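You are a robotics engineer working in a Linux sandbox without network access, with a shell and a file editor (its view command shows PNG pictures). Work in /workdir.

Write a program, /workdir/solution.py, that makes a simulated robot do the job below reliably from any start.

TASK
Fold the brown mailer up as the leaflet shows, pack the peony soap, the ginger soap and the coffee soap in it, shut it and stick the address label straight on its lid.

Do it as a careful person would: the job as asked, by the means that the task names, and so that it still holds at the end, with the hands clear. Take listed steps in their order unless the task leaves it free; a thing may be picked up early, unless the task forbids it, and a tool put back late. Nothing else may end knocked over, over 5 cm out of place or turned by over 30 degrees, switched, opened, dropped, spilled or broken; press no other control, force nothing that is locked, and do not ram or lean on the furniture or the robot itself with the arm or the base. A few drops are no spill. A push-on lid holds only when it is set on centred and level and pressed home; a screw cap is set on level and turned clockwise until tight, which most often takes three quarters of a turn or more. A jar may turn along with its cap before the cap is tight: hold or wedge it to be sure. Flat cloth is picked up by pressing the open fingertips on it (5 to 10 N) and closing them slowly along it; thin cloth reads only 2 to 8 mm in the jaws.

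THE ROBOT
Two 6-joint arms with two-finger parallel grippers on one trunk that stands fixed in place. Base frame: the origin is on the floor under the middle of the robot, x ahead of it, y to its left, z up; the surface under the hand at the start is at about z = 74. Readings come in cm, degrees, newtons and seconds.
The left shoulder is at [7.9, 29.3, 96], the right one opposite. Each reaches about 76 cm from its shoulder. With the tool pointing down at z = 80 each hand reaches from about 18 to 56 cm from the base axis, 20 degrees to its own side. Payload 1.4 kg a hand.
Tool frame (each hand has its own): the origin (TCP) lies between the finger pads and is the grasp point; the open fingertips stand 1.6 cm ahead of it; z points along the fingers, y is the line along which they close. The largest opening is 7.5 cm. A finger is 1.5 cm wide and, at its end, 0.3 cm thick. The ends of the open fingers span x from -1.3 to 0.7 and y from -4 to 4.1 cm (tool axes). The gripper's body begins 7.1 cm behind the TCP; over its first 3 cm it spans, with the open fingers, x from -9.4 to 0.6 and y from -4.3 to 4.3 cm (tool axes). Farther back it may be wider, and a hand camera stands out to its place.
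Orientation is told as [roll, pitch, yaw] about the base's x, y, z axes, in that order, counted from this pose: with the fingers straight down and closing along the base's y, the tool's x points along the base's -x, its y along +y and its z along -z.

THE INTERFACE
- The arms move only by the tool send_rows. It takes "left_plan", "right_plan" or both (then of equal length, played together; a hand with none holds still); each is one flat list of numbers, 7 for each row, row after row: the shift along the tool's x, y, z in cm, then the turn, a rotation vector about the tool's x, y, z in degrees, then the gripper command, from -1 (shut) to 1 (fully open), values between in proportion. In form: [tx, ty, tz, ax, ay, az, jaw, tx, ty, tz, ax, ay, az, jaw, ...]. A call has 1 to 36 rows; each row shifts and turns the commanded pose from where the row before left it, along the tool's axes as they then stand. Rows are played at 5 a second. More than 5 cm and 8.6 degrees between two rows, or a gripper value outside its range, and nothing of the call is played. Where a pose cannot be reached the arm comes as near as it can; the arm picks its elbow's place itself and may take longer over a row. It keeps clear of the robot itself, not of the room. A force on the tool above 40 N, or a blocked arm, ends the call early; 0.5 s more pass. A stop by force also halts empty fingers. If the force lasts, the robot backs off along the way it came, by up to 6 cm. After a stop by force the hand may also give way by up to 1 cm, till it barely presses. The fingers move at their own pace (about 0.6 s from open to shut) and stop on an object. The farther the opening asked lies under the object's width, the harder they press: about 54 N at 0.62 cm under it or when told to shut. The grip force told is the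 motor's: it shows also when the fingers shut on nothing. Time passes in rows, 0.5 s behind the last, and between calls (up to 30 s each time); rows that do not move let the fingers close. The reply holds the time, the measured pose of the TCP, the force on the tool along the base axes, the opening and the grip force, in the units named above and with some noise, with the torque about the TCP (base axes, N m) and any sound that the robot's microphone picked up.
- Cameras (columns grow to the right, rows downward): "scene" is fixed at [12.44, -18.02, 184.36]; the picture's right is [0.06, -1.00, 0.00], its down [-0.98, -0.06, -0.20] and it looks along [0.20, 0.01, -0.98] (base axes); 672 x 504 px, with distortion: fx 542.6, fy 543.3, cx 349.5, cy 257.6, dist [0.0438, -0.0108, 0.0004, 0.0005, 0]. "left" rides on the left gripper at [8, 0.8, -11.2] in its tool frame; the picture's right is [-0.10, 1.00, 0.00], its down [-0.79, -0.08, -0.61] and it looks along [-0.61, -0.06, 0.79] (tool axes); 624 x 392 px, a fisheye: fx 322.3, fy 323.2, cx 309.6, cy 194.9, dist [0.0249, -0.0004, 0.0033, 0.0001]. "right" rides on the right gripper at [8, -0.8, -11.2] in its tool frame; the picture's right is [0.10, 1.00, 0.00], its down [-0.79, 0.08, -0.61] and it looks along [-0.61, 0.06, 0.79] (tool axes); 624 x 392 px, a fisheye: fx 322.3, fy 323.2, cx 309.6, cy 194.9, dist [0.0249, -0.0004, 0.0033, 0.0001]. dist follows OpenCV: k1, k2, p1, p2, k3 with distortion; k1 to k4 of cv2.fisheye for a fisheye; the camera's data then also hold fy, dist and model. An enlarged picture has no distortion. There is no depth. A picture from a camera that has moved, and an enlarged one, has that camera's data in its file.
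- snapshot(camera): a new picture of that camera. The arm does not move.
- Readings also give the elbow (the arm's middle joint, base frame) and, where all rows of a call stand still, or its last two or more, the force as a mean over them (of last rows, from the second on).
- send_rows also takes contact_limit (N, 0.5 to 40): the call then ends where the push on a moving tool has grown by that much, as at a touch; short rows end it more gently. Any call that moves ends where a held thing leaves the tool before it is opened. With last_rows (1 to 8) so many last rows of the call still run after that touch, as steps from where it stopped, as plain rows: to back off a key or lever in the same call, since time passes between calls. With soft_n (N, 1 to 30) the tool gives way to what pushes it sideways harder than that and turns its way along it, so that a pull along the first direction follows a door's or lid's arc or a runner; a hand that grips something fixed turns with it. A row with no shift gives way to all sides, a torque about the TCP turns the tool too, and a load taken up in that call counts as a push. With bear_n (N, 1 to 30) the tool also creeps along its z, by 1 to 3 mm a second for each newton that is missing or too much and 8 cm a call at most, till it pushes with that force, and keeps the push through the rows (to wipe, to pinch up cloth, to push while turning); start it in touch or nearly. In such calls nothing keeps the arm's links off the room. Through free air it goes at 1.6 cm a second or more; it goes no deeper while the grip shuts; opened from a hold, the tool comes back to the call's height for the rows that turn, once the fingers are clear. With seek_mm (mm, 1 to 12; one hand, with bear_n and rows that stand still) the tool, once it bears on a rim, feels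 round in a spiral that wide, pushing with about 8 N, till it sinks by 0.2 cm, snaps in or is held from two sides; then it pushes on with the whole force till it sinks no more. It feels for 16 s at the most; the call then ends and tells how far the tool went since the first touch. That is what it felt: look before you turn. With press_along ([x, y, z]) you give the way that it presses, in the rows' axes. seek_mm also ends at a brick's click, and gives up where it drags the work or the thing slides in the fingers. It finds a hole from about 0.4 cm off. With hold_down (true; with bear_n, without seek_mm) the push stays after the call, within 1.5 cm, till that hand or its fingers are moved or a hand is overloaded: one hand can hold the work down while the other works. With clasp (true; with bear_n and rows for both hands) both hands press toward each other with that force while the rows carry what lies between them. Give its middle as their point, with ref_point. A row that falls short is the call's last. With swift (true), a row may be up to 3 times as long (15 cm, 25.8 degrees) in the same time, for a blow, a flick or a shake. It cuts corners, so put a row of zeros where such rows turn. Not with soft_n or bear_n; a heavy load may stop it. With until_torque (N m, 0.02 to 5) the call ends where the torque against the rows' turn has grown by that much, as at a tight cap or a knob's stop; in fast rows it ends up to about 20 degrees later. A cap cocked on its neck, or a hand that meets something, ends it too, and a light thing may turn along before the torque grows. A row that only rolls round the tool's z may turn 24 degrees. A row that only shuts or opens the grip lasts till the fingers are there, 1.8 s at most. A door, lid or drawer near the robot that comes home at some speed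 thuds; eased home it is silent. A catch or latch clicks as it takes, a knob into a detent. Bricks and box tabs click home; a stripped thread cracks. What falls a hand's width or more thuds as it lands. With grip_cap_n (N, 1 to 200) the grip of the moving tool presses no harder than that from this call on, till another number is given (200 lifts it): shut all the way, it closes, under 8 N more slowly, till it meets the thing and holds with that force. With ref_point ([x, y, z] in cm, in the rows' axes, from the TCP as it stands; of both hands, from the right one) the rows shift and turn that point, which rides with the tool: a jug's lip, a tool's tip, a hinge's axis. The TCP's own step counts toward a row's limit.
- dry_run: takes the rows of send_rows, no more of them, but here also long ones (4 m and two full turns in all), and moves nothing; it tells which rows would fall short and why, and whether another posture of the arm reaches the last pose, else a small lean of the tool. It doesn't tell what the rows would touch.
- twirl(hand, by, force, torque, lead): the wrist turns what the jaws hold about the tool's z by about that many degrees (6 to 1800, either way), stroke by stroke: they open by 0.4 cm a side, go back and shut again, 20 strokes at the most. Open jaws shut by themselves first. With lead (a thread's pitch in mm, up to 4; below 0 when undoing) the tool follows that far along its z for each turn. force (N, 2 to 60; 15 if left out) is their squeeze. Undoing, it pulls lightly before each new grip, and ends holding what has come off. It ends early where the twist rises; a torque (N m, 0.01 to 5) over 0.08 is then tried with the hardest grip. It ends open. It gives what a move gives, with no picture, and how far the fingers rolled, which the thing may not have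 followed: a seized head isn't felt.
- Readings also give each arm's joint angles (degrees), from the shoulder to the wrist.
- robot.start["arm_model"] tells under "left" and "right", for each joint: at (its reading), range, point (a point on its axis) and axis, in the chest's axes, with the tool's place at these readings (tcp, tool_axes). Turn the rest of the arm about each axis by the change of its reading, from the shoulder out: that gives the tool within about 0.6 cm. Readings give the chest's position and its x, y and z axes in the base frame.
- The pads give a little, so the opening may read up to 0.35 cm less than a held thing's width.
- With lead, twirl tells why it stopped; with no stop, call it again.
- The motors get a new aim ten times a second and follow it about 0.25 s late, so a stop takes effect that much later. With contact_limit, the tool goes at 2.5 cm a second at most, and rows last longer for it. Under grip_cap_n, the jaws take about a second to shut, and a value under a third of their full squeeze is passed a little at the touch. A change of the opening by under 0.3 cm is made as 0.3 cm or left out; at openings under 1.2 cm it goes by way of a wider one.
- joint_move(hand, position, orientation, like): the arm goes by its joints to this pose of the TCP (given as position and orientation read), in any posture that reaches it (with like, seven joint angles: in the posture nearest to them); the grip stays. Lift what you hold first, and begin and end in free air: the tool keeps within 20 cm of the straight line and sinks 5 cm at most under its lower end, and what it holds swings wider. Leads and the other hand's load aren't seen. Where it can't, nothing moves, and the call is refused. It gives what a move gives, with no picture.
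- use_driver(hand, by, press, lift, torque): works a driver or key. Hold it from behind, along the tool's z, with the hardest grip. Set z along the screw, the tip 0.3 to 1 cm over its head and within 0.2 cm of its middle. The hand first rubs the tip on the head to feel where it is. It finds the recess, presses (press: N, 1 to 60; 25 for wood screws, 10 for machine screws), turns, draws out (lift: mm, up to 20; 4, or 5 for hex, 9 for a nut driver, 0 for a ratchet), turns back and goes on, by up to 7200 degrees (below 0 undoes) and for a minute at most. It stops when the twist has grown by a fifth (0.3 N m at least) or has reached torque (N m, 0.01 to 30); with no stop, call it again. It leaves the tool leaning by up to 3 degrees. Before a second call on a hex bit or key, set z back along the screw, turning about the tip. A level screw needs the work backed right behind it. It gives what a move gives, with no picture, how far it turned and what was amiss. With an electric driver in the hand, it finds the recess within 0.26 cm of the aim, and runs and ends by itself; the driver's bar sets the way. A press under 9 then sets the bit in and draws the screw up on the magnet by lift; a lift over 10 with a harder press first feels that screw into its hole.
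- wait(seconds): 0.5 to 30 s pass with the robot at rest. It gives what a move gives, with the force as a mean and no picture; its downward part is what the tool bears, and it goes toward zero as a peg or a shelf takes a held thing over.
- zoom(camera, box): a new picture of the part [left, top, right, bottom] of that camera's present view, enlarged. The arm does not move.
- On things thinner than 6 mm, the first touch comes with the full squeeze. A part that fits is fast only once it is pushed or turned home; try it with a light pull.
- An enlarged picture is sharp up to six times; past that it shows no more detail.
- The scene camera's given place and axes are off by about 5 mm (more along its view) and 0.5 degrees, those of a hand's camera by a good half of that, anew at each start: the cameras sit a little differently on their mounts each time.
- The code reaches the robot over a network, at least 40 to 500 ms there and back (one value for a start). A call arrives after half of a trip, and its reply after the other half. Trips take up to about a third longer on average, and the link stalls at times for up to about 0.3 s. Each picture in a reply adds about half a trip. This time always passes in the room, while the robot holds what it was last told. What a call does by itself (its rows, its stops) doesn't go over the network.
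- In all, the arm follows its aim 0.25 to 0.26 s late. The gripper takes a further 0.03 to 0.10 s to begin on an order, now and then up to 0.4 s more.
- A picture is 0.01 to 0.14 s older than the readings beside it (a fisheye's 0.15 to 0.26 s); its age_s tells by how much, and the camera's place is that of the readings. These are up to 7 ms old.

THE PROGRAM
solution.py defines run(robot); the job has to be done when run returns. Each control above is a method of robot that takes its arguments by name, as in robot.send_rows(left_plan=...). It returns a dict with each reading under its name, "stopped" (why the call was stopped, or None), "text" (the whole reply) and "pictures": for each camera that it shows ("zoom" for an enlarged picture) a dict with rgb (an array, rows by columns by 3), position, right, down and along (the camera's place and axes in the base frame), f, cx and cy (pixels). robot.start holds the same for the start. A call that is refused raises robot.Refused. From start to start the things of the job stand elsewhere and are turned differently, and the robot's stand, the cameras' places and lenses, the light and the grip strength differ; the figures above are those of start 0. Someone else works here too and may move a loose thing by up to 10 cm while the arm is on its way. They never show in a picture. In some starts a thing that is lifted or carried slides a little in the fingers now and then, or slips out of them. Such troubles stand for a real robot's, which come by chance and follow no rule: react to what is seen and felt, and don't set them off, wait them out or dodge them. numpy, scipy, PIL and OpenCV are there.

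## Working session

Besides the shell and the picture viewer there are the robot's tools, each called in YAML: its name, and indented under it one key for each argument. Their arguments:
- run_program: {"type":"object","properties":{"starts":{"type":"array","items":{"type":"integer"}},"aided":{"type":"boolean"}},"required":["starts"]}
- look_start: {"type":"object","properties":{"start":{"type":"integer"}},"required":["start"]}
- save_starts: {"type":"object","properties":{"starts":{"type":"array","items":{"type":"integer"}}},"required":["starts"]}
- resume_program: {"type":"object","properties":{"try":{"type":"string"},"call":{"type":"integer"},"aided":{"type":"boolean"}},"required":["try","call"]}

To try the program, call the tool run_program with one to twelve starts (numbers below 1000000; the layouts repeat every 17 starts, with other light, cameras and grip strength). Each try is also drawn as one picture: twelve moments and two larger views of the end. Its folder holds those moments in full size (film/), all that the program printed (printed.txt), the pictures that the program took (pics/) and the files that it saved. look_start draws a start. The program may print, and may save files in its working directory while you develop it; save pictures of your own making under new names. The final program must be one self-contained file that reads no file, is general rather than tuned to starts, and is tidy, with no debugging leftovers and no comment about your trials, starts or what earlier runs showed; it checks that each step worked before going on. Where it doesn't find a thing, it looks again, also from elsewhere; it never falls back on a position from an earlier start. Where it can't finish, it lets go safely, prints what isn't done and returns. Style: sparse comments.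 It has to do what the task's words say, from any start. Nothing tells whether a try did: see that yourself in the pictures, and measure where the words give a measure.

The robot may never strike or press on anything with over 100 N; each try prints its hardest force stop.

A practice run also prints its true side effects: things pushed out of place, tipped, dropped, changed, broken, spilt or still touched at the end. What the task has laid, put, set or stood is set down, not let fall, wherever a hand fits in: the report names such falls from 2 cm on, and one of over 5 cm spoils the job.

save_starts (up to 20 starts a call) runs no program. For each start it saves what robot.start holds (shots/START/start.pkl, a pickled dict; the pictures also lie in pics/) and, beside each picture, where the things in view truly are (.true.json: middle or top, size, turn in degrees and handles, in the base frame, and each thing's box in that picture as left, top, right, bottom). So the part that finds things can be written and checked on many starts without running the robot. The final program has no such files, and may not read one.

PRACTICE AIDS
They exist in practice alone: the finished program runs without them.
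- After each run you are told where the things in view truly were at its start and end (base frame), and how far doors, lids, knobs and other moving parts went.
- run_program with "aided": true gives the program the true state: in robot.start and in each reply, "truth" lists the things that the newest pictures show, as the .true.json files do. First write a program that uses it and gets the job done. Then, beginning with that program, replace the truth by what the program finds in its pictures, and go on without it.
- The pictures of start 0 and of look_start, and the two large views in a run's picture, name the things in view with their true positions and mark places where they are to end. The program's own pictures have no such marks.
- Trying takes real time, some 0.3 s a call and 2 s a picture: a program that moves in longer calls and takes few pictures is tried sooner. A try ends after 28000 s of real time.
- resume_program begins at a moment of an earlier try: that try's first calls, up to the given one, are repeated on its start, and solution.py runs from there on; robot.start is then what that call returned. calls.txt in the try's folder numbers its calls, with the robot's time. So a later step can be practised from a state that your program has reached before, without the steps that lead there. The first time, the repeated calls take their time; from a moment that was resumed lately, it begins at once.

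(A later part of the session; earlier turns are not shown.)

run_program:
  starts: [64,65,66,67,68,69,70,71,72,73,74,75]
  aided: false

```text
start 64: the program ran to its end; ended at 889 s after 406 calls; force stops 0; side effects: none; picture: runs/099_start64/film.png
truly, at the start (base frame, cm): brown mailer middle [42.4, 3.3, 74.1], turned -75.0 degrees; peony soap middle [66.4, 29.5, 75.0], turned 13.0 degrees; brown mailer inside top [42.8, 3.4, 74.3], turned -75.0 degrees; ginger soap middle [53.5, 40.2, 75.0], turned 91.0 degrees; coffee soap middle [34.2, 31.4, 75.0], turned -123.0 degrees; address label middle [50.8, -28.0, 81.6], turned -70.0 degrees; brown mailer left inner wall middle [36.8, 24.2, 74.1], turned to 0.0 degrees (shut 90.0, open 0.0); brown mailer left wall top middle [37.7, 20.7, 74.1], turned to 0.0 degrees (shut 90.0, open 0.0); brown mailer left outer wall middle [38.7, 17.1, 74.1], turned to -0.0 degrees (shut 90.0, open 0.0); brown mailer left front ear middle [30.2, 13.6, 74.2], turned to -0.0 degrees (shut 90.0, open 0.0); brown mailer left back ear middle [47.9, 18.4, 74.1], turned to 0.0 degrees (shut 90.0, open 0.0); brown mailer front wall middle [33.5, 0.9, 74.1], turned to 0.0 degrees (shut 90.0, open 0.0); brown mailer right front ear middle [37.0, -11.8, 74.1], turned to 0.0 degrees (shut 90.0, open 0.0); brown mailer right outer wall middle [46.1, -10.5, 74.1], turned to 0.0 degrees (shut 90.0, open 0.0); brown mailer left lid wing middle [57.1, 19.9, 74.1], turned to 0.0 degrees (shut 90.0, open 0.0); brown mailer right wall top middle [47.1, -14.1, 74.2], turned to 0.0 degrees (shut 90.0, open 0.0)
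truly, at the end (base frame, cm): address label middle [37.3, 0.9, 80.9], turned -91.0 degrees; foot bung middle [39.0, -40.5, 75.7], turned -90.0 degrees; mould pipe middle [39.0, -50.0, 79.5], turned 0.0 degrees; foot bung middle [48.5, -40.5, 75.7], turned -90.0 degrees; brown mailer left wall top middle [37.1, 12.7, 81.0], turned to 88.1 degrees (shut 90.0, open 0.0); mould pipe middle [48.5, -50.0, 79.5], turned 0.0 degrees; brown mailer left outer wall middle [37.1, 13.0, 77.6], turned to 89.6 degrees (shut 90.0, open 0.0); brown mailer left inner wall middle [37.1, 12.3, 77.6], turned to 91.3 degrees (shut 90.0, open 0.0); brown mailer right wall top middle [37.1, -8.4, 81.0], turned to 87.7 degrees (shut 90.0, open 0.0); label feeder middle [55.9, -26.4, 77.7], turned -69.0 degrees; brown mailer right outer wall middle [37.1, -8.7, 77.6], turned to 89.6 degrees (shut 90.0, open 0.0); brown mailer right lid wing middle [37.2, -7.0, 78.2], turned to 103.1 degrees (shut 90.0, open 0.0); foot bung middle [58.0, -40.5, 75.7], turned -90.0 degrees; mould pipe middle [58.0, -50.0, 79.5], turned 0.0 degrees; brown mailer lid middle [37.1, 2.1, 80.7], turned to 91.5 degrees (shut 90.0, open 0.0); brown mailer front wall middle [31.2, 2.1, 77.5], turned to 89.4 degrees (shut 90.0, open 0.0)
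truly, parts that move: brown mailer left inner wall turns from 90 (shut) to 0 (open) degrees: 0 at the start, 0 to 123.1 on the way, 91.3 at the end; brown mailer left wall top turns from 90 (shut) to 0 (open) degrees: 0 at the start, -0.6 to 90.9 on the way, 88.1 at the end; brown mailer left outer wall turns from 90 (shut) to 0 (open) degrees: -0 at the start, -0.1 to 90.5 on the way, 89.6 at the end; brown mailer left front ear turns from 90 (shut) to 0 (open) degrees: -0 at the start, -78.3 to 172 on the way, 89.5 at the end; brown mailer left back ear turns from 90 (shut) to 0 (open) degrees: 0 at the start, 0 to 172 on the way, 89.5 at the end; brown mailer front wall turns from 90 (shut) to 0 (open) degrees: 0 at the start, 0 to 161.6 on the way, 89.4 at the end; brown mailer right front ear turns from 90 (shut) to 0 (open) degrees: 0 at the start, -78.3 to 172 on the way, 89.5 at the end; brown mailer right outer wall turns from 90 (shut) to 0 (open) degrees: 0 at the start, -0.1 to 90.4 on the way, 89.6 at the end
The mailer is folded, packed, shut and labelled.

start 65: the program ran to its end; ended at 1953 s after 836 calls; force stops 0; side effects: none; picture: runs/099_start65/film.png
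truly, at the start (base frame, cm): brown mailer middle [46.9, 9.3, 74.1], turned -67.0 degrees; peony soap middle [70.5, 37.5, 75.0], turned 160.0 degrees; brown mailer inside top [47.3, 9.5, 74.3], turned -67.0 degrees; ginger soap middle [57.1, 38.4, 75.0], turned 2.0 degrees; coffee soap middle [46.6, 37.9, 75.0], turned -8.0 degrees; address label middle [43.8, -19.2, 81.6], turned -123.0 degrees; brown mailer front wall middle [38.4, 5.6, 74.1], turned to 0.0 degrees (shut 90.0, open 0.0); brown mailer right front ear middle [43.7, -6.4, 74.1], turned to -0.0 degrees (shut 90.0, open 0.0); brown mailer left front ear middle [33.3, 17.7, 74.1], turned to -0.0 degrees (shut 90.0, open 0.0); brown mailer right outer wall middle [52.6, -3.7, 74.1], turned to -0.0 degrees (shut 90.0, open 0.0); label feeder middle [48.3, -22.1, 77.7], turned -123.0 degrees; brown mailer left inner wall middle [38.3, 29.2, 74.1], turned to 0.0 degrees (shut 90.0, open 0.0); brown mailer right wall top middle [54.1, -7.2, 74.1], turned to 0.0 degrees (shut 90.0, open 0.0); brown mailer left outer wall middle [41.2, 22.4, 74.1], turned to -0.0 degrees (shut 90.0, open 0.0); brown mailer right inner wall middle [55.5, -10.5, 74.1], turned to 0.0 degrees (shut 90.0, open 0.0); brown mailer left wall top middle [39.7, 25.8, 74.1], turned to 0.0 degrees (shut 90.0, open 0.0)
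truly, at the end (base frame, cm): brown mailer middle [43.0, 7.8, 74.1], turned -89.0 degrees; address label middle [43.3, 6.8, 80.9], turned -91.0 degrees; brown mailer left wall top middle [42.8, 18.3, 81.0], turned to 88.4 degrees (shut 90.0, open 0.0); foot bung middle [44.0, -40.5, 75.7], turned -90.0 degrees; mould pipe middle [44.0, -50.0, 79.5], turned 0.0 degrees; brown mailer left outer wall middle [42.8, 18.6, 77.6], turned to 89.6 degrees (shut 90.0, open 0.0); brown mailer left inner wall middle [42.8, 17.9, 77.6], turned to 91.0 degrees (shut 90.0, open 0.0); label feeder middle [48.3, -22.1, 77.7], turned -123.0 degrees; foot bung middle [53.5, -40.5, 75.7], turned -90.0 degrees; mould pipe middle [53.5, -50.0, 79.5], turned 0.0 degrees; brown mailer lid middle [43.0, 7.8, 80.7], turned to 91.5 degrees (shut 90.0, open 0.0); brown mailer front wall middle [37.0, 7.7, 77.5], turned to 89.4 degrees (shut 90.0, open 0.0); brown mailer back wall middle [48.8, 7.9, 77.6], turned to 90.8 degrees (shut 90.0, open 0.0); brown mailer right wall top middle [43.1, -2.7, 81.0], turned to 88.0 degrees (shut 90.0, open 0.0); foot bung middle [63.0, -40.5, 75.7], turned -90.0 degrees; brown mailer right outer wall middle [43.1, -3.1, 77.6], turned to 89.6 degrees (shut 90.0, open 0.0)
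truly, parts that move: brown mailer front wall turns from 90 (shut) to 0 (open) degrees: 0 at the start, 0 to 159.3 on the way, 89.4 at the end; brown mailer right front ear turns from 90 (shut) to 0 (open) degrees: -0 at the start, -74.6 to 172 on the way, 89.7 at the end; brown mailer left front ear turns from 90 (shut) to 0 (open) degrees: -0 at the start, -74.6 to 172 on the way, 89.9 at the end; brown mailer right outer wall turns from 90 (shut) to 0 (open) degrees: -0 at the start, -0.1 to 90.4 on the way, 89.6 at the end; brown mailer left inner wall turns from 90 (shut) to 0 (open) degrees: 0 at the start, 0 to 126.4 on the way, 91 at the end; brown mailer right wall top turns from 90 (shut) to 0 (open) degrees: 0 at the start, -0.6 to 90 on the way, 88 at the end; brown mailer left outer wall turns from 90 (shut) to 0 (open) degrees: -0 at the start, -0.1 to 92 on the way, 89.6 at the end; brown mailer right inner wall turns from 90 (shut) to 0 (open) degrees: 0 at the start, 0 to 126.6 on the way, 91.4 at the end
The mailer is folded, packed, shut and labelled.

start 66: the program ran to its end; ended at 1134 s after 447 calls; force stops 0; side effects: none; picture: runs/099_start66/film.png
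truly, at the start (base frame, cm): brown mailer middle [44.3, 7.0, 74.1], turned -69.0 degrees; peony soap middle [31.3, 34.3, 75.0], turned -138.0 degrees; brown mailer inside top [44.7, 7.1, 74.3], turned -69.0 degrees; ginger soap middle [48.1, 38.3, 75.0], turned -103.0 degrees; coffee soap middle [59.6, 33.8, 75.0], turned 108.0 degrees; address label middle [36.0, -26.1, 81.6], turned -95.0 degrees; mould pipe middle [34.0, -50.0, 79.5], turned 0.0 degrees; foot bung middle [34.0, -40.5, 75.7], turned -90.0 degrees; mould pipe middle [43.5, -50.0, 79.5], turned 0.0 degrees; foot bung middle [43.5, -40.5, 75.7], turned -90.0 degrees; label feeder middle [41.2, -26.6, 77.7], turned -95.0 degrees; brown mailer left inner wall middle [36.4, 27.2, 74.1], turned to 0.0 degrees (shut 90.0, open 0.0); brown mailer left wall top middle [37.8, 23.7, 74.1], turned to 0.0 degrees (shut 90.0, open 0.0); brown mailer left front ear middle [31.0, 15.9, 74.1], turned to -0.0 degrees (shut 90.0, open 0.0); brown mailer left outer wall middle [39.1, 20.3, 74.1], turned to -0.0 degrees (shut 90.0, open 0.0); mould pipe middle [53.0, -50.0, 79.5], turned 0.0 degrees
truly, at the end (base frame, cm): brown mailer middle [36.4, 1.0, 74.1], turned -87.0 degrees; address label middle [36.9, -0.4, 80.9], turned -90.0 degrees; foot bung middle [34.0, -40.5, 75.7], turned -90.0 degrees; label feeder middle [41.2, -26.7, 77.7], turned -95.0 degrees; mould pipe middle [34.0, -50.0, 79.5], turned 0.0 degrees; foot bung middle [43.5, -40.5, 75.7], turned -90.0 degrees; mould pipe middle [43.5, -50.0, 79.5], turned 0.0 degrees; brown mailer left wall top middle [35.9, 11.5, 80.9], turned to 91.1 degrees (shut 90.0, open 0.0); brown mailer left outer wall middle [35.8, 11.9, 77.6], turned to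 89.6 degrees (shut 90.0, open 0.0); foot bung middle [53.0, -40.5, 75.7], turned -90.0 degrees; brown mailer right wall top middle [37.0, -9.5, 81.0], turned to 88.7 degrees (shut 90.0, open 0.0); brown mailer left inner wall middle [35.9, 11.1, 77.6], turned to 88.3 degrees (shut 90.0, open 0.0); mould pipe middle [53.0, -50.0, 79.5], turned 0.0 degrees; brown mailer right front ear middle [33.7, -9.7, 77.4], turned to 89.5 degrees (shut 90.0, open 0.0); brown mailer right outer wall middle [37.0, -9.8, 77.6], turned to 89.6 degrees (shut 90.0, open 0.0); brown mailer right inner wall middle [36.9, -9.1, 77.6], turned to 90.7 degrees (shut 90.0, open 0.0)
truly, parts that move: brown mailer left inner wall turns from 90 (shut) to 0 (open) degrees: 0 at the start, 0 to 124.9 on the way, 88.3 at the end; brown mailer left wall top turns from 90 (shut) to 0 (open) degrees: 0 at the start, -0.9 to 93.4 on the way, 91.1 at the end; brown mailer left front ear turns from 90 (shut) to 0 (open) degrees: -0 at the start, -77.8 to 172 on the way, 89.5 at the end; brown mailer left outer wall turns from 90 (shut) to 0 (open) degrees: -0 at the start, -0.1 to 90.5 on the way, 89.6 at the end; brown mailer right front ear turns from 90 (shut) to 0 (open) degrees: -0 at the start, -77.8 to 172 on the way, 89.5 at the end; brown mailer front wall turns from 90 (shut) to 0 (open) degrees: 0 at the start, 0 to 161.4 on the way, 89.4 at the end; brown mailer left back ear turns from 90 (shut) to 0 (open) degrees: 0 at the start, 0 to 172 on the way, 89.5 at the end; brown mailer right wall top turns from 90 (shut) to 0 (open) degrees: 0 at the start, -0.7 to 90.1 on the way, 88.7 at the end
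The mailer is folded, packed, shut and labelled.

start 67: the program ran to its end; ended at 1086 s after 453 calls; force stops 0; side effects: none; picture: runs/099_start67/film.png
truly, at the start (base frame, cm): brown mailer middle [30.5, -0.2, 74.1], turned -80.0 degrees; peony soap middle [24.8, 36.3, 75.0], turned 98.0 degrees; brown mailer inside top [30.9, -0.2, 74.3], turned -80.0 degrees; ginger soap middle [34.5, 35.4, 75.0], turned 77.0 degrees; coffee soap middle [53.5, 26.9, 75.0], turned 57.0 degrees; address label middle [43.5, -31.3, 81.6], turned -95.0 degrees; brown mailer right outer wall middle [32.9, -14.3, 74.1], turned to -0.0 degrees (shut 90.0, open 0.0); brown mailer right back ear middle [41.7, -11.6, 74.1], turned to 0.0 degrees (shut 90.0, open 0.0); brown mailer right wall top middle [33.5, -17.9, 74.1], turned to 0.0 degrees (shut 90.0, open 0.0); brown mailer back wall middle [39.7, 1.4, 74.1], turned to -0.0 degrees (shut 90.0, open 0.0); brown mailer right front ear middle [23.7, -14.7, 74.1], turned to -0.0 degrees (shut 90.0, open 0.0); brown mailer left inner wall middle [26.8, 21.1, 74.1], turned to 0.0 degrees (shut 90.0, open 0.0); brown mailer left back ear middle [37.3, 14.3, 74.1], turned to 0.0 degrees (shut 90.0, open 0.0); brown mailer front wall middle [21.3, -1.8, 74.1], turned to 0.0 degrees (shut 90.0, open 0.0); brown mailer left wall top middle [27.4, 17.5, 74.1], turned to 0.0 degrees (shut 90.0, open 0.0); brown mailer right inner wall middle [34.2, -21.6, 74.1], turned to 0.0 degrees (shut 90.0, open 0.0)
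truly, at the end (base frame, cm): peony soap middle [27.0, 36.5, 75.0], turned 101.0 degrees; address label middle [38.3, -0.4, 80.9], turned -93.0 degrees; foot bung middle [29.0, -45.5, 75.7], turned -90.0 degrees; foot bung middle [38.5, -45.5, 75.7], turned -90.0 degrees; label feeder middle [48.8, -31.8, 77.7], turned -94.0 degrees; mould pipe middle [29.0, -55.0, 79.5], turned 0.0 degrees; mould pipe middle [38.5, -55.0, 79.5], turned 0.0 degrees; foot bung middle [48.0, -45.5, 75.7], turned -90.0 degrees; brown mailer left wall top middle [38.6, 11.0, 81.0], turned to 88.5 degrees (shut 90.0, open 0.0); brown mailer right wall top middle [37.7, -10.0, 81.0], turned to 89.4 degrees (shut 90.0, open 0.0); brown mailer left outer wall middle [38.6, 11.4, 77.6], turned to 89.6 degrees (shut 90.0, open 0.0); brown mailer left inner wall middle [38.5, 10.6, 77.6], turned to 90.9 degrees (shut 90.0, open 0.0); mould pipe middle [48.0, -55.0, 79.5], turned 0.0 degrees; brown mailer right outer wall middle [37.7, -10.3, 77.6], turned to 89.6 degrees (shut 90.0, open 0.0); brown mailer right lid wing middle [37.9, -8.6, 78.2], turned to 103.1 degrees (shut 90.0, open 0.0); leaflet middle [67.9, -37.5, 87.3], turned -90.0 degrees
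truly, parts that move: brown mailer right outer wall turns from 90 (shut) to 0 (open) degrees: -0 at the start, -0.1 to 90.4 on the way, 89.6 at the end; brown mailer right back ear turns from 90 (shut) to 0 (open) degrees: 0 at the start, 0 to 172 on the way, 89.6 at the end; brown mailer right wall top turns from 90 (shut) to 0 (open) degrees: 0 at the start, -0.7 to 91.5 on the way, 89.4 at the end; brown mailer back wall turns from 90 (shut) to 0 (open) degrees: -0 at the start, -0.1 to 91.1 on the way, 90.8 at the end; brown mailer right front ear turns from 90 (shut) to 0 (open) degrees: -0 at the start, -78.8 to 172 on the way, 89.5 at the end; brown mailer left inner wall turns from 90 (shut) to 0 (open) degrees: 0 at the start, 0 to 125.4 on the way, 90.9 at the end; brown mailer left back ear turns from 90 (shut) to 0 (open) degrees: 0 at the start, 0 to 172 on the way, 89.6 at the end; brown mailer front wall turns from 90 (shut) to 0 (open) degrees: 0 at the start, 0 to 161.8 on the way, 89.5 at the end
The mailer is folded, packed, shut and labelled.

start 68: the program ran to its end; ended at 1223 s after 472 calls; force stops 0; side effects: none; picture: runs/099_start68/film.png
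truly, at the start (base frame, cm): brown mailer middle [45.0, -3.6, 74.1], turned -120.0 degrees; peony soap middle [26.4, 17.3, 75.0], turned 1.0 degrees; brown mailer inside top [45.4, -3.8, 74.3], turned -120.0 degrees; ginger soap middle [38.5, 25.2, 75.0], turned -83.0 degrees; coffee soap middle [50.2, 24.1, 75.0], turned 161.0 degrees; address label middle [28.6, -42.6, 81.6], turned -104.0 degrees; brown mailer right front ear middle [30.5, -10.3, 74.1], turned to -0.0 degrees (shut 90.0, open 0.0); brown mailer right outer wall middle [37.8, -15.9, 74.1], turned to -0.0 degrees (shut 90.0, open 0.0); brown mailer right wall top middle [35.9, -19.1, 74.1], turned to 0.0 degrees (shut 90.0, open 0.0); brown mailer right inner wall middle [34.0, -22.3, 74.1], turned to 0.0 degrees (shut 90.0, open 0.0); brown mailer front wall middle [37.0, 1.1, 74.1], turned to 0.0 degrees (shut 90.0, open 0.0); brown mailer right back ear middle [46.3, -19.6, 74.1], turned to 0.0 degrees (shut 90.0, open 0.0); brown mailer left front ear middle [43.8, 12.4, 74.1], turned to -0.0 degrees (shut 90.0, open 0.0); brown mailer back wall middle [53.1, -8.3, 74.1], turned to -0.0 degrees (shut 90.0, open 0.0); brown mailer right lid wing middle [54.7, -23.5, 74.1], turned to 0.0 degrees (shut 90.0, open 0.0); brown mailer left outer wall middle [52.3, 8.7, 74.1], turned to -0.0 degrees (shut 90.0, open 0.0)
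truly, at the end (base frame, cm): address label middle [38.1, -1.2, 80.9], turned -92.0 degrees; label feeder middle [33.7, -43.4, 77.7], turned -105.0 degrees; brown mailer left wall top middle [39.1, 10.3, 81.0], turned to 89.3 degrees (shut 90.0, open 0.0); brown mailer right wall top middle [37.8, -10.7, 81.0], turned to 89.2 degrees (shut 90.0, open 0.0); foot bung middle [29.0, -55.5, 75.7], turned -90.0 degrees; foot bung middle [38.5, -55.5, 75.7], turned -90.0 degrees; brown mailer left outer wall middle [39.2, 10.6, 77.6], turned to 89.6 degrees (shut 90.0, open 0.0); brown mailer right outer wall middle [37.8, -11.0, 77.6], turned to 89.6 degrees (shut 90.0, open 0.0); brown mailer left inner wall middle [39.1, 9.9, 77.6], turned to 90.1 degrees (shut 90.0, open 0.0); brown mailer right lid wing middle [38.1, -9.3, 78.2], turned to 103.1 degrees (shut 90.0, open 0.0); foot bung middle [48.0, -55.5, 75.7], turned -90.0 degrees; mould pipe middle [29.0, -65.0, 79.5], turned 0.0 degrees; mould pipe middle [38.5, -65.0, 79.5], turned 0.0 degrees; mould pipe middle [48.0, -65.0, 79.5], turned 0.0 degrees; brown mailer lid middle [38.5, -0.2, 80.7], turned to 91.5 degrees (shut 90.0, open 0.0); brown mailer front wall middle [32.6, 0.2, 77.5], turned to 89.4 degrees (shut 90.0, open 0.0)
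truly, parts that move: brown mailer right front ear turns from 90 (shut) to 0 (open) degrees: -0 at the start, -78.5 to 172 on the way, 89.6 at the end; brown mailer right outer wall turns from 90 (shut) to 0 (open) degrees: -0 at the start, -0.1 to 90.4 on the way, 89.6 at the end; brown mailer right wall top turns from 90 (shut) to 0 (open) degrees: 0 at the start, -0.7 to 91.5 on the way, 89.2 at the end; brown mailer right inner wall turns from 90 (shut) to 0 (open) degrees: 0 at the start, 0 to 119.9 on the way, 90.2 at the end; brown mailer front wall turns from 90 (shut) to 0 (open) degrees: 0 at the start, 0 to 161.6 on the way, 89.4 at the end; brown mailer right back ear turns from 90 (shut) to 0 (open) degrees: 0 at the start, 0 to 172 on the way, 89.5 at the end; brown mailer left front ear turns from 90 (shut) to 0 (open) degrees: -0 at the start, -78.5 to 172 on the way, 89.6 at the end; brown mailer back wall turns from 90 (shut) to 0 (open) degrees: -0 at the start, -0.1 to 91.1 on the way, 90.9 at the end
The mailer is folded, packed, shut and labelled.

start 69: the program ran to its end; ended at 982 s after 431 calls; force stops 0; side effects: none; picture: runs/099_start69/film.png
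truly, at the start (base frame, cm): brown mailer middle [46.1, -0.1, 74.1], turned -91.0 degrees; peony soap middle [30.3, 29.5, 75.0], turned -85.0 degrees; brown mailer inside top [46.5, -0.2, 74.3], turned -91.0 degrees; ginger soap middle [38.9, 29.1, 75.0], turned -59.0 degrees; coffee soap middle [65.8, 25.4, 75.0], turned 155.0 degrees; address label middle [48.2, -31.2, 81.6], turned -115.0 degrees; brown mailer left front ear middle [37.0, 13.1, 74.1], turned to -0.0 degrees (shut 90.0, open 0.0); brown mailer left wall top middle [46.2, 17.8, 74.1], turned to 0.0 degrees (shut 90.0, open 0.0); brown mailer left inner wall middle [46.3, 21.5, 74.1], turned to 0.0 degrees (shut 90.0, open 0.0); brown mailer left outer wall middle [46.2, 14.1, 74.1], turned to -0.0 degrees (shut 90.0, open 0.0); brown mailer front wall middle [36.8, -0.1, 74.1], turned to 0.0 degrees (shut 90.0, open 0.0); brown mailer right front ear middle [36.8, -13.2, 74.1], turned to -0.0 degrees (shut 90.0, open 0.0); brown mailer left back ear middle [55.4, 12.9, 74.1], turned to 0.0 degrees (shut 90.0, open 0.0); brown mailer right outer wall middle [45.9, -14.4, 74.1], turned to -0.0 degrees (shut 90.0, open 0.0); brown mailer back wall middle [55.4, -0.2, 74.1], turned to -0.0 degrees (shut 90.0, open 0.0); brown mailer right wall top middle [45.9, -18.1, 74.1], turned to 0.0 degrees (shut 90.0, open 0.0)
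truly, at the end (base frame, cm): address label middle [38.1, -1.6, 80.9], turned -94.0 degrees; foot bung middle [34.0, -50.5, 75.7], turned -90.0 degrees; label feeder middle [53.0, -33.4, 77.7], turned -115.0 degrees; brown mailer right wall top middle [37.7, -10.7, 81.0], turned to 88.5 degrees (shut 90.0, open 0.0); foot bung middle [43.5, -50.5, 75.7], turned -90.0 degrees; brown mailer left wall top middle [38.6, 10.3, 80.9], turned to 90.6 degrees (shut 90.0, open 0.0); brown mailer right outer wall middle [37.7, -11.1, 77.6], turned to 89.6 degrees (shut 90.0, open 0.0); brown mailer right lid wing middle [37.9, -9.3, 78.2], turned to 103.1 degrees (shut 90.0, open 0.0); brown mailer left outer wall middle [38.6, 10.6, 77.6], turned to 89.6 degrees (shut 90.0, open 0.0); mould pipe middle [34.0, -60.0, 79.5], turned 0.0 degrees; brown mailer left inner wall middle [38.6, 9.9, 77.6], turned to 88.8 degrees (shut 90.0, open 0.0); mould pipe middle [43.5, -60.0, 79.5], turned 0.0 degrees; foot bung middle [53.0, -50.5, 75.7], turned -90.0 degrees; brown mailer lid middle [38.2, -0.2, 80.7], turned to 91.5 degrees (shut 90.0, open 0.0); mould pipe middle [53.0, -60.0, 79.5], turned 0.0 degrees; brown mailer front wall middle [32.2, 0.0, 77.5], turned to 89.4 degrees (shut 90.0, open 0.0)
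truly, parts that move: brown mailer left front ear turns from 90 (shut) to 0 (open) degrees: -0 at the start, -78.2 to 172 on the way, 89.5 at the end; brown mailer left wall top turns from 90 (shut) to 0 (open) degrees: 0 at the start, -0.8 to 92.6 on the way, 90.6 at the end; brown mailer left inner wall turns from 90 (shut) to 0 (open) degrees: 0 at the start, 0 to 125.8 on the way, 88.8 at the end; brown mailer left outer wall turns from 90 (shut) to 0 (open) degrees: -0 at the start, -0.1 to 90.6 on the way, 89.6 at the end; brown mailer front wall turns from 90 (shut) to 0 (open) degrees: 0 at the start, 0 to 161.5 on the way, 89.4 at the end; brown mailer right front ear turns from 90 (shut) to 0 (open) degrees: -0 at the start, -78.2 to 172 on the way, 89.5 at the end; brown mailer left back ear turns from 90 (shut) to 0 (open) degrees: 0 at the start, 0 to 172 on the way, 89.5 at the end; brown mailer right outer wall turns from 90 (shut) to 0 (open) degrees: -0 at the start, -0.1 to 90.4 on the way, 89.6 at the end
The mailer is folded, packed, shut and labelled.

start 70: the program ran to its end; ended at 1129 s after 485 calls; force stops 0; side effects: none; picture: runs/099_start70/film.png
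truly, at the start (base frame, cm): brown mailer middle [51.0, 20.3, 74.1], turned 159.0 degrees; peony soap middle [29.4, 47.1, 75.0], turned 10.0 degrees; brown mailer inside top [50.9, 19.9, 74.3], turned 159.0 degrees; ginger soap middle [42.0, 44.5, 75.0], turned -93.0 degrees; coffee soap middle [52.7, 40.6, 75.0], turned 83.0 degrees; address label middle [38.8, -21.5, 81.6], turned -90.0 degrees; brown mailer right lid wing middle [32.9, 7.6, 74.1], turned to 0.0 degrees (shut 90.0, open 0.0); brown mailer right inner wall middle [30.8, 28.2, 74.1], turned to 0.0 degrees (shut 90.0, open 0.0); brown mailer right wall top middle [34.3, 26.9, 74.1], turned to 0.0 degrees (shut 90.0, open 0.0); brown mailer tuck flap middle [41.1, -5.0, 74.1], turned to -0.0 degrees (shut 90.0, open 0.0); brown mailer right front ear middle [42.1, 33.6, 74.1], turned to -0.0 degrees (shut 90.0, open 0.0); brown mailer lid middle [44.3, 3.1, 74.1], turned to -0.0 degrees (shut 90.0, open 0.0); brown mailer right outer wall middle [37.7, 25.5, 74.1], turned to -0.0 degrees (shut 90.0, open 0.0); brown mailer right back ear middle [35.4, 16.6, 74.1], turned to 0.0 degrees (shut 90.0, open 0.0); brown mailer back wall middle [47.6, 11.6, 74.1], turned to -0.0 degrees (shut 90.0, open 0.0); label feeder middle [44.1, -21.5, 77.7], turned -90.0 degrees
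truly, at the end (base frame, cm): address label middle [36.7, 4.5, 80.9], turned -90.0 degrees; mould pipe middle [34.0, -45.0, 79.5], turned 0.0 degrees; foot bung middle [34.0, -35.5, 75.7], turned -90.0 degrees; mould pipe middle [43.5, -45.0, 79.5], turned 0.0 degrees; foot bung middle [43.5, -35.5, 75.7], turned -90.0 degrees; brown mailer left wall top middle [36.8, 16.1, 81.0], turned to 87.4 degrees (shut 90.0, open 0.0); label feeder middle [44.1, -21.5, 77.7], turned -90.0 degrees; brown mailer left inner wall middle [36.8, 15.7, 77.6], turned to 92.0 degrees (shut 90.0, open 0.0); mould pipe middle [53.0, -45.0, 79.5], turned 0.0 degrees; foot bung middle [53.0, -35.5, 75.7], turned -90.0 degrees; brown mailer lid middle [36.9, 5.6, 80.7], turned to 91.5 degrees (shut 90.0, open 0.0); brown mailer right wall top middle [36.9, -5.0, 81.0], turned to 87.2 degrees (shut 90.0, open 0.0); pull knob middle [31.5, -60.0, 75.1], turned 0.0 degrees; brown mailer front wall middle [30.9, 5.5, 77.5], turned to 89.4 degrees (shut 90.0, open 0.0); brown mailer tuck flap middle [31.2, 5.5, 77.4], turned to 88.1 degrees (shut 90.0, open 0.0); brown mailer right outer wall middle [36.9, -5.3, 77.6], turned to 89.6 degrees (shut 90.0, open 0.0)
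truly, parts that move: brown mailer right lid wing turns from 90 (shut) to 0 (open) degrees: 0 at the start, -2.1 to 172 on the way, 103.1 at the end; brown mailer right inner wall turns from 90 (shut) to 0 (open) degrees: 0 at the start, 0 to 124.9 on the way, 92.2 at the end; brown mailer right wall top turns from 90 (shut) to 0 (open) degrees: 0 at the start, -0.7 to 89.2 on the way, 87.2 at the end; brown mailer tuck flap turns from 90 (shut) to 0 (open) degrees: -0 at the start, -0.2 to 114.7 on the way, 88.1 at the end; brown mailer right front ear turns from 90 (shut) to 0 (open) degrees: -0 at the start, -78.9 to 172 on the way, 89.5 at the end; brown mailer lid turns from 90 (shut) to 0 (open) degrees: -0 at the start, -1.6 to 91.5 on the way, 91.5 at the end; brown mailer right outer wall turns from 90 (shut) to 0 (open) degrees: -0 at the start, -0.1 to 90.4 on the way, 89.6 at the end; brown mailer right back ear turns from 90 (shut) to 0 (open) degrees: 0 at the start, 0 to 172 on the way, 89.5 at the end
The mailer is folded, packed, shut and labelled.

start 71: the program ran to its end; ended at 888 s after 410 calls; force stops 0; side effects: none; picture: runs/099_start71/film.png
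truly, at the start (base frame, cm): brown mailer middle [41.8, 7.2, 74.1], turned -102.0 degrees; peony soap middle [40.3, 41.7, 75.0], turned -148.0 degrees; brown mailer inside top [42.2, 7.1, 74.3], turned -102.0 degrees; ginger soap middle [63.7, 36.7, 75.0], turned 29.0 degrees; coffee soap middle [35.3, 30.9, 75.0], turned -54.0 degrees; address label middle [38.8, -25.7, 81.6], turned -98.0 degrees; brown mailer right front ear middle [30.1, -3.8, 74.1], turned to -0.0 degrees (shut 90.0, open 0.0); brown mailer left front ear middle [35.6, 21.9, 74.1], turned to -0.0 degrees (shut 90.0, open 0.0); brown mailer right outer wall middle [38.9, -6.8, 74.1], turned to -0.0 degrees (shut 90.0, open 0.0); brown mailer front wall middle [32.8, 9.1, 74.1], turned to 0.0 degrees (shut 90.0, open 0.0); brown mailer right wall top middle [38.1, -10.4, 74.1], turned to 0.0 degrees (shut 90.0, open 0.0); brown mailer left outer wall middle [44.8, 21.1, 74.1], turned to -0.0 degrees (shut 90.0, open 0.0); brown mailer left wall top middle [45.6, 24.7, 74.1], turned to 0.0 degrees (shut 90.0, open 0.0); brown mailer right inner wall middle [37.3, -14.0, 74.1], turned to 0.0 degrees (shut 90.0, open 0.0); brown mailer left inner wall middle [46.4, 28.3, 74.1], turned to 0.0 degrees (shut 90.0, open 0.0); brown mailer right back ear middle [48.1, -7.6, 74.1], turned to 0.0 degrees (shut 90.0, open 0.0)
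truly, at the end (base frame, cm): coffee soap middle [39.0, -1.0, 75.3], turned -4.0 degrees; address label middle [38.8, 2.6, 80.9], turned -94.0 degrees; foot bung middle [39.0, -40.5, 75.7], turned -90.0 degrees; label feeder middle [44.1, -26.5, 77.7], turned -98.0 degrees; mould pipe middle [39.0, -50.0, 79.5], turned 0.0 degrees; brown mailer left wall top middle [39.1, 14.4, 81.0], turned to 90.1 degrees (shut 90.0, open 0.0); foot bung middle [48.5, -40.5, 75.7], turned -90.0 degrees; brown mailer left outer wall middle [39.1, 14.8, 77.6], turned to 89.6 degrees (shut 90.0, open 0.0); mould pipe middle [48.5, -50.0, 79.5], turned 0.0 degrees; brown mailer left inner wall middle [39.1, 14.0, 77.6], turned to 89.3 degrees (shut 90.0, open 0.0); brown mailer right wall top middle [38.4, -6.6, 81.0], turned to 88.7 degrees (shut 90.0, open 0.0); foot bung middle [58.0, -40.5, 75.7], turned -90.0 degrees; brown mailer right outer wall middle [38.4, -6.9, 77.6], turned to 89.6 degrees (shut 90.0, open 0.0); brown mailer right front ear middle [35.1, -6.5, 77.4], turned to 89.5 degrees (shut 90.0, open 0.0); mould pipe middle [58.0, -50.0, 79.5], turned 0.0 degrees; brown mailer lid middle [38.8, 3.9, 80.7], turned to 91.5 degrees (shut 90.0, open 0.0)
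truly, parts that move: brown mailer right front ear turns from 90 (shut) to 0 (open) degrees: -0 at the start, -78.8 to 172 on the way, 89.5 at the end; brown mailer left front ear turns from 90 (shut) to 0 (open) degrees: -0 at the start, -78.8 to 172 on the way, 89.5 at the end; brown mailer right outer wall turns from 90 (shut) to 0 (open) degrees: -0 at the start, -0.1 to 90.4 on the way, 89.6 at the end; brown mailer front wall turns from 90 (shut) to 0 (open) degrees: 0 at the start, 0 to 161.9 on the way, 89.4 at the end; brown mailer right wall top turns from 90 (shut) to 0 (open) degrees: 0 at the start, -0.6 to 90.9 on the way, 88.7 at the end; brown mailer left outer wall turns from 90 (shut) to 0 (open) degrees: -0 at the start, -0.1 to 90.6 on the way, 89.6 at the end; brown mailer left wall top turns from 90 (shut) to 0 (open) degrees: 0 at the start, -0.4 to 94.6 on the way, 90.1 at the end; brown mailer right inner wall turns from 90 (shut) to 0 (open) degrees: 0 at the start, 0 to 123.4 on the way, 90.7 at the end
The mailer is folded, packed, shut and labelled.

start 72: the program ran to its end; ended at 34 s after 23 calls; force stops 0; side effects: none; picture: runs/099_start72/film.png
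truly, at the start (base frame, cm): brown mailer middle [42.6, 8.1, 74.1], turned -72.0 degrees; peony soap middle [34.9, 39.2, 75.0], turned -101.0 degrees; brown mailer inside top [43.0, 8.3, 74.3], turned -72.0 degrees; ginger soap middle [45.6, 38.6, 75.0], turned 83.0 degrees; coffee soap middle [60.7, 37.3, 75.0], turned -105.0 degrees; address label middle [54.9, -25.2, 81.6], turned -90.0 degrees; mould pipe middle [39.0, -50.0, 79.5], turned 0.0 degrees; foot bung middle [39.0, -40.5, 75.7], turned -90.0 degrees; brown mailer left inner wall middle [35.8, 28.7, 74.1], turned to 0.0 degrees (shut 90.0, open 0.0); mould pipe middle [48.5, -50.0, 79.5], turned 0.0 degrees; brown mailer left wall top middle [36.9, 25.2, 74.1], turned to 0.0 degrees (shut 90.0, open 0.0); foot bung middle [48.5, -40.5, 75.7], turned -90.0 degrees; brown mailer left outer wall middle [38.1, 21.6, 74.1], turned to -0.0 degrees (shut 90.0, open 0.0); brown mailer left front ear middle [29.8, 17.7, 74.1], turned to -0.0 degrees (shut 90.0, open 0.0); brown mailer left back ear middle [47.2, 23.5, 74.1], turned to 0.0 degrees (shut 90.0, open 0.0); mould pipe middle [58.0, -50.0, 79.5], turned 0.0 degrees
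truly, at the end (base frame, cm): brown mailer middle [42.6, 8.1, 74.1], turned -72.0 degrees; peony soap middle [34.9, 39.2, 75.0], turned -101.0 degrees; brown mailer inside top [43.0, 8.3, 74.3], turned -72.0 degrees; ginger soap middle [45.6, 38.6, 75.0], turned 83.0 degrees; coffee soap middle [60.7, 37.3, 75.0], turned -105.0 degrees; address label middle [54.9, -25.2, 81.6], turned -90.0 degrees; mould pipe middle [39.0, -50.0, 79.5], turned 0.0 degrees; foot bung middle [39.0, -40.5, 75.7], turned -90.0 degrees; mould pipe middle [48.5, -50.0, 79.5], turned 0.0 degrees; brown mailer left inner wall middle [35.8, 28.7, 74.1], turned to 0.0 degrees (shut 90.0, open 0.0); foot bung middle [48.5, -40.5, 75.7], turned -90.0 degrees; brown mailer left wall top middle [36.9, 25.2, 74.1], turned to 0.0 degrees (shut 90.0, open 0.0); pull knob middle [36.5, -65.0, 75.1], turned 0.0 degrees; brown mailer left outer wall middle [38.1, 21.6, 74.1], turned to -0.0 degrees (shut 90.0, open 0.0); mould pipe middle [58.0, -50.0, 79.5], turned 0.0 degrees; brown mailer left front ear middle [29.8, 17.7, 74.1], turned to -0.0 degrees (shut 90.0, open 0.0)
truly, parts that move: brown mailer left inner wall turns from 90 (shut) to 0 (open) degrees: 0 at the start, 0 to 0 on the way, 0 at the end; brown mailer left wall top turns from 90 (shut) to 0 (open) degrees: 0 at the start, 0 to 0 on the way, 0 at the end; brown mailer left outer wall turns from 90 (shut) to 0 (open) degrees: -0 at the start, -0 to -0 on the way, -0 at the end; brown mailer left front ear turns from 90 (shut) to 0 (open) degrees: -0 at the start, -0 to -0 on the way, -0 at the end; brown mailer left back ear turns from 90 (shut) to 0 (open) degrees: 0 at the start, 0 to 0 on the way, 0 at the end; brown mailer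 right front ear turns from 90 (shut) to 0 (open) degrees: -0 at the start, -0 to -0 on the way, -0 at the end; brown mailer front wall turns from 90 (shut) to 0 (open) degrees: 0 at the start, 0 to 0 on the way, 0 at the end; brown mailer right inner wall turns from 90 (shut) to 0 (open) degrees: 0 at the start, 0 to 0 on the way, 0 at the end
Stopped: the blank, the label or a soap was not found.
Not done: folding the mailer, packing the peony soap, packing the ginger soap, packing the coffee soap, shutting the lid, sticking the label on.

start 73: the program ran to its end; ended at 946 s after 429 calls; force stops 0; side effects: none; picture: runs/099_start73/film.png
truly, at the start (base frame, cm): brown mailer middle [31.9, 12.1, 74.1], turned -100.0 degrees; peony soap middle [26.1, 45.3, 75.0], turned 140.0 degrees; brown mailer inside top [32.3, 12.1, 74.3], turned -100.0 degrees; ginger soap middle [38.4, 46.3, 75.0], turned -93.0 degrees; coffee soap middle [53.7, 38.0, 75.0], turned -147.0 degrees; address label middle [30.2, -21.9, 81.6], turned -96.0 degrees; brown mailer right front ear middle [20.6, 0.8, 74.1], turned to -0.0 degrees (shut 90.0, open 0.0); brown mailer right outer wall middle [29.4, -1.9, 74.1], turned to -0.0 degrees (shut 90.0, open 0.0); brown mailer front wall middle [22.8, 13.8, 74.1], turned to 0.0 degrees (shut 90.0, open 0.0); brown mailer left front ear middle [25.2, 26.7, 74.1], turned to -0.0 degrees (shut 90.0, open 0.0); brown mailer left inner wall middle [35.7, 33.4, 74.1], turned to 0.0 degrees (shut 90.0, open 0.0); brown mailer right wall top middle [28.7, -5.6, 74.1], turned to 0.0 degrees (shut 90.0, open 0.0); brown mailer left wall top middle [35.1, 29.8, 74.1], turned to 0.0 degrees (shut 90.0, open 0.0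); brown mailer left outer wall middle [34.4, 26.1, 74.1], turned to -0.0 degrees (shut 90.0, open 0.0); brown mailer right back ear middle [38.6, -2.4, 74.1], turned to 0.0 degrees (shut 90.0, open 0.0); brown mailer right inner wall middle [28.1, -9.2, 74.1], turned to 0.0 degrees (shut 90.0, open 0.0)
truly, at the end (base frame, cm): brown mailer middle [35.9, 3.8, 74.1], turned -85.0 degrees; address label middle [36.3, 2.3, 80.9], turned -86.0 degrees; mould pipe middle [29.0, -45.0, 79.5], turned 0.0 degrees; mould pipe middle [38.5, -45.0, 79.5], turned 0.0 degrees; foot bung middle [29.0, -35.5, 75.7], turned -90.0 degrees; foot bung middle [38.5, -35.5, 75.7], turned -90.0 degrees; label feeder middle [35.5, -22.4, 77.7], turned -95.0 degrees; mould pipe middle [48.0, -45.0, 79.5], turned 0.0 degrees; brown mailer left wall top middle [35.0, 14.3, 81.0], turned to 87.2 degrees (shut 90.0, open 0.0); foot bung middle [48.0, -35.5, 75.7], turned -90.0 degrees; brown mailer left outer wall middle [34.9, 14.6, 77.6], turned to 89.6 degrees (shut 90.0, open 0.0); brown mailer left inner wall middle [35.0, 13.9, 77.6], turned to 92.2 degrees (shut 90.0, open 0.0); brown mailer right wall top middle [36.8, -6.7, 81.0], turned to 88.7 degrees (shut 90.0, open 0.0); brown mailer right front ear middle [33.5, -7.0, 77.4], turned to 89.5 degrees (shut 90.0, open 0.0); brown mailer right outer wall middle [36.9, -7.0, 77.6], turned to 89.6 degrees (shut 90.0, open 0.0); brown mailer right inner wall middle [36.8, -6.3, 77.6], turned to 90.7 degrees (shut 90.0, open 0.0)
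truly, parts that move: brown mailer right front ear turns from 90 (shut) to 0 (open) degrees: -0 at the start, -77.2 to 172 on the way, 89.5 at the end; brown mailer right outer wall turns from 90 (shut) to 0 (open) degrees: -0 at the start, -0.1 to 90.4 on the way, 89.6 at the end; brown mailer front wall turns from 90 (shut) to 0 (open) degrees: 0 at the start, 0 to 161.4 on the way, 89.4 at the end; brown mailer left front ear turns from 90 (shut) to 0 (open) degrees: -0 at the start, -77.2 to 172 on the way, 89.5 at the end; brown mailer left inner wall turns from 90 (shut) to 0 (open) degrees: 0 at the start, 0 to 120.8 on the way, 92.2 at the end; brown mailer right wall top turns from 90 (shut) to 0 (open) degrees: 0 at the start, -0.5 to 90.9 on the way, 88.7 at the end; brown mailer left wall top turns from 90 (shut) to 0 (open) degrees: 0 at the start, -0.7 to 90.8 on the way, 87.2 at the end; brown mailer left outer wall turns from 90 (shut) to 0 (open) degrees: -0 at the start, -0.1 to 91 on the way, 89.6 at the end
The mailer is folded, packed, shut and labelled.

start 74: the program ran to its end; ended at 1067 s after 454 calls; force stops 2, the hardest at 40 N; side effects: none; picture: runs/099_start74/film.png
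truly, at the start (base frame, cm): brown mailer middle [44.6, 1.8, 74.1], turned -101.0 degrees; peony soap middle [36.8, 26.9, 75.0], turned -116.0 degrees; brown mailer inside top [45.0, 1.8, 74.3], turned -101.0 degrees; ginger soap middle [47.1, 33.7, 75.0], turned -72.0 degrees; coffee soap middle [57.7, 28.0, 75.0], turned -156.0 degrees; address label middle [44.0, -31.9, 81.6], turned -94.0 degrees; brown mailer right front ear middle [33.1, -9.3, 74.1], turned to -0.0 degrees (shut 90.0, open 0.0); brown mailer right outer wall middle [41.9, -12.1, 74.1], turned to -0.0 degrees (shut 90.0, open 0.0); brown mailer right wall top middle [41.2, -15.8, 74.1], turned to 0.0 degrees (shut 90.0, open 0.0); brown mailer right inner wall middle [40.5, -19.4, 74.1], turned to 0.0 degrees (shut 90.0, open 0.0); brown mailer front wall middle [35.5, 3.6, 74.1], turned to 0.0 degrees (shut 90.0, open 0.0); brown mailer right back ear middle [51.1, -12.8, 74.1], turned to 0.0 degrees (shut 90.0, open 0.0); brown mailer back wall middle [53.7, 0.1, 74.1], turned to -0.0 degrees (shut 90.0, open 0.0); label feeder middle [49.3, -32.3, 77.7], turned -94.0 degrees; brown mailer left front ear middle [38.1, 16.5, 74.1], turned to -0.0 degrees (shut 90.0, open 0.0); brown mailer right lid wing middle [60.4, -13.7, 74.1], turned to 0.0 degrees (shut 90.0, open 0.0)
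truly, at the end (base frame, cm): address label middle [38.1, -1.2, 80.9], turned -92.0 degrees; foot bung middle [39.0, -45.5, 75.7], turned -90.0 degrees; label feeder middle [49.3, -32.3, 77.7], turned -94.0 degrees; mould pipe middle [39.0, -55.0, 79.5], turned 0.0 degrees; foot bung middle [48.5, -45.5, 75.7], turned -90.0 degrees; brown mailer left wall top middle [38.4, 10.3, 81.0], turned to 90.0 degrees (shut 90.0, open 0.0); brown mailer right wall top middle [37.9, -10.8, 81.0], turned to 88.1 degrees (shut 90.0, open 0.0); brown mailer left outer wall middle [38.4, 10.6, 77.6], turned to 89.6 degrees (shut 90.0, open 0.0); brown mailer right outer wall middle [37.9, -11.1, 77.6], turned to 89.6 degrees (shut 90.0, open 0.0); mould pipe middle [48.5, -55.0, 79.5], turned 0.0 degrees; brown mailer left inner wall middle [38.3, 9.9, 77.6], turned to 89.4 degrees (shut 90.0, open 0.0); brown mailer right lid wing middle [38.0, -9.4, 78.2], turned to 103.1 degrees (shut 90.0, open 0.0); foot bung middle [58.0, -45.5, 75.7], turned -90.0 degrees; mould pipe middle [58.0, -55.0, 79.5], turned 0.0 degrees; brown mailer lid middle [38.2, -0.3, 80.7], turned to 91.4 degrees (shut 90.0, open 0.0); brown mailer front wall middle [32.2, -0.1, 77.5], turned to 89.4 degrees (shut 90.0, open 0.0)
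truly, parts that move: brown mailer right front ear turns from 90 (shut) to 0 (open) degrees: -0 at the start, -78.8 to 172 on the way, 89.5 at the end; brown mailer right outer wall turns from 90 (shut) to 0 (open) degrees: -0 at the start, -0.1 to 90.4 on the way, 89.6 at the end; brown mailer right wall top turns from 90 (shut) to 0 (open) degrees: 0 at the start, -0.6 to 90.3 on the way, 88.1 at the end; brown mailer right inner wall turns from 90 (shut) to 0 (open) degrees: 0 at the start, 0 to 127.3 on the way, 91.3 at the end; brown mailer front wall turns from 90 (shut) to 0 (open) degrees: 0 at the start, 0 to 161.9 on the way, 89.4 at the end; brown mailer right back ear turns from 90 (shut) to 0 (open) degrees: 0 at the start, 0 to 172 on the way, 89.5 at the end; brown mailer back wall turns from 90 (shut) to 0 (open) degrees: -0 at the start, -0.1 to 91.1 on the way, 90.9 at the end; brown mailer left front ear turns from 90 (shut) to 0 (open) degrees: -0 at the start, -78.8 to 172 on the way, 89.5 at the end
The mailer is folded, packed, shut and labelled.

start 75: the program ran to its end; ended at 955 s after 430 calls; force stops 0; side effects: none; picture: runs/099_start75/film.png
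truly, at the start (base frame, cm): brown mailer middle [41.6, 1.4, 74.1], turned -86.0 degrees; peony soap middle [32.1, 31.6, 75.0], turned -152.0 degrees; brown mailer inside top [42.0, 1.4, 74.3], turned -86.0 degrees; ginger soap middle [64.1, 34.7, 75.0], turned 90.0 degrees; coffee soap middle [45.1, 31.7, 75.0], turned -13.0 degrees; address label middle [32.9, -31.5, 81.6], turned -106.0 degrees; foot bung middle [34.0, -45.5, 75.7], turned -90.0 degrees; label feeder middle [38.0, -32.9, 77.7], turned -106.0 degrees; mould pipe middle [34.0, -55.0, 79.5], turned 0.0 degrees; brown mailer left inner wall middle [40.0, 23.0, 74.1], turned to 0.0 degrees (shut 90.0, open 0.0); brown mailer left wall top middle [40.2, 19.3, 74.1], turned to 0.0 degrees (shut 90.0, open 0.0); brown mailer left outer wall middle [40.5, 15.6, 74.1], turned to -0.0 degrees (shut 90.0, open 0.0); brown mailer left front ear middle [31.5, 13.8, 74.1], turned to -0.0 degrees (shut 90.0, open 0.0); foot bung middle [43.5, -45.5, 75.7], turned -90.0 degrees; mould pipe middle [43.5, -55.0, 79.5], turned 0.0 degrees; brown mailer left back ear middle [49.7, 15.2, 74.1], turned to 0.0 degrees (shut 90.0, open 0.0)
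truly, at the end (base frame, cm): address label middle [37.8, -1.3, 80.9], turned -96.0 degrees; label feeder middle [38.0, -32.9, 77.7], turned -106.0 degrees; foot bung middle [34.0, -45.5, 75.7], turned -90.0 degrees; foot bung middle [43.5, -45.5, 75.7], turned -90.0 degrees; mould pipe middle [34.0, -55.0, 79.5], turned 0.0 degrees; brown mailer right wall top middle [36.8, -10.5, 81.0], turned to 87.7 degrees (shut 90.0, open 0.0); brown mailer left wall top middle [38.3, 10.5, 81.0], turned to 89.4 degrees (shut 90.0, open 0.0); mould pipe middle [43.5, -55.0, 79.5], turned 0.0 degrees; brown mailer right outer wall middle [36.8, -10.8, 77.6], turned to 89.6 degrees (shut 90.0, open 0.0); brown mailer left outer wall middle [38.4, 10.9, 77.6], turned to 89.6 degrees (shut 90.0, open 0.0); foot bung middle [53.0, -45.5, 75.7], turned -90.0 degrees; brown mailer left inner wall middle [38.3, 10.1, 77.6], turned to 90.0 degrees (shut 90.0, open 0.0); brown mailer right lid wing middle [37.1, -9.1, 78.2], turned to 103.2 degrees (shut 90.0, open 0.0); mould pipe middle [53.0, -55.0, 79.5], turned 0.0 degrees; brown mailer lid middle [37.6, 0.0, 80.7], turned to 91.5 degrees (shut 90.0, open 0.0); brown mailer front wall middle [31.7, 0.4, 77.5], turned to 89.4 degrees (shut 90.0, open 0.0)
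truly, parts that move: brown mailer left inner wall turns from 90 (shut) to 0 (open) degrees: 0 at the start, 0 to 122.5 on the way, 90 at the end; brown mailer left wall top turns from 90 (shut) to 0 (open) degrees: 0 at the start, -0.8 to 91.5 on the way, 89.4 at the end; brown mailer left outer wall turns from 90 (shut) to 0 (open) degrees: -0 at the start, -0.1 to 90.5 on the way, 89.6 at the end; brown mailer left front ear turns from 90 (shut) to 0 (open) degrees: -0 at the start, -78.6 to 172 on the way, 89.5 at the end; brown mailer left back ear turns from 90 (shut) to 0 (open) degrees: 0 at the start, 0 to 172 on the way, 89.5 at the end; brown mailer right front ear turns from 90 (shut) to 0 (open) degrees: -0 at the start, -78.6 to 172 on the way, 89.5 at the end; brown mailer right wall top turns from 90 (shut) to 0 (open) degrees: 0 at the start, -0.6 to 90 on the way, 87.7 at the end; brown mailer right inner wall turns from 90 (shut) to 0 (open) degrees: 0 at the start, 0 to 125.9 on the way, 91.7 at the end
The mailer is folded, packed, shut and labelled.
```

```bash
cd /workdir && cat runs/099_start72/printed.txt; cat runs/099_start72/calls.txt | cut -c1-160; ls runs/099_start72/pics | head -50; echo; cat runs/099_start67/printed.txt; ls runs/099_start67/pics | wc -l; ls src; wc -l src/*
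```

```text
Stopped: the blank, the label or a soap was not found.
Not done: folding the mailer, packing the peony soap, packing the ginger soap, packing the coffee soap, shutting the lid, sticking the label on.
1 0.8 s send_rows
2 3.0 s send_rows
3 3.0 s snapshot
4 3.1 s snapshot
5 6.0 s send_rows
6 6.1 s snapshot
7 6.2 s snapshot
8 9.8 s send_rows
9 9.9 s snapshot
10 10.0 s snapshot
11 21.5 s send_rows
12 21.6 s snapshot
13 21.7 s snapshot
14 24.9 s send_rows
15 24.9 s snapshot
16 25.0 s snapshot
17 28.0 s send_rows
18 28.0 s snapshot
19 28.1 s snapshot
20 30.3 s joint_move
21 31.1 s joint_move
22 32.7 s send_rows
23 33.7 s send_rows
000_left.json
000_left.png
000_right.json
000_right.png
000_scene.json
000_scene.png
003_left.json
003_left.png
004_right.json
004_right.png
007_left.json
007_left.png
008_right.json
008_right.png
010_left.json
010_left.png
011_right.json
011_right.png
014_left.json
014_left.png
015_right.json
015_right.png
017_left.json
017_left.png
018_right.json
018_right.png
021_left.json
021_left.png
022_right.json
022_right.png

The mailer is folded, packed, shut and labelled.
204
a_geom.py
b_camera.py
c_robot.py
d_mailer.py
e_track.py
f_find.py
g_room.py
h_job.py
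i_move.py
j_soap.py
k_fold.py
l_shut.py
m_label.py
y_main.py
   144 src/a_geom.py
    27 src/b_camera.py
   335 src/c_robot.py
   144 src/d_mailer.py
   317 src/e_track.py
   144 src/f_find.py
    59 src/g_room.py
   229 src/h_job.py
   187 src/i_move.py
   355 src/j_soap.py
   420 src/k_fold.py
   217 src/l_shut.py
   156 src/m_label.py
    78 src/y_main.py
  2812 total
```

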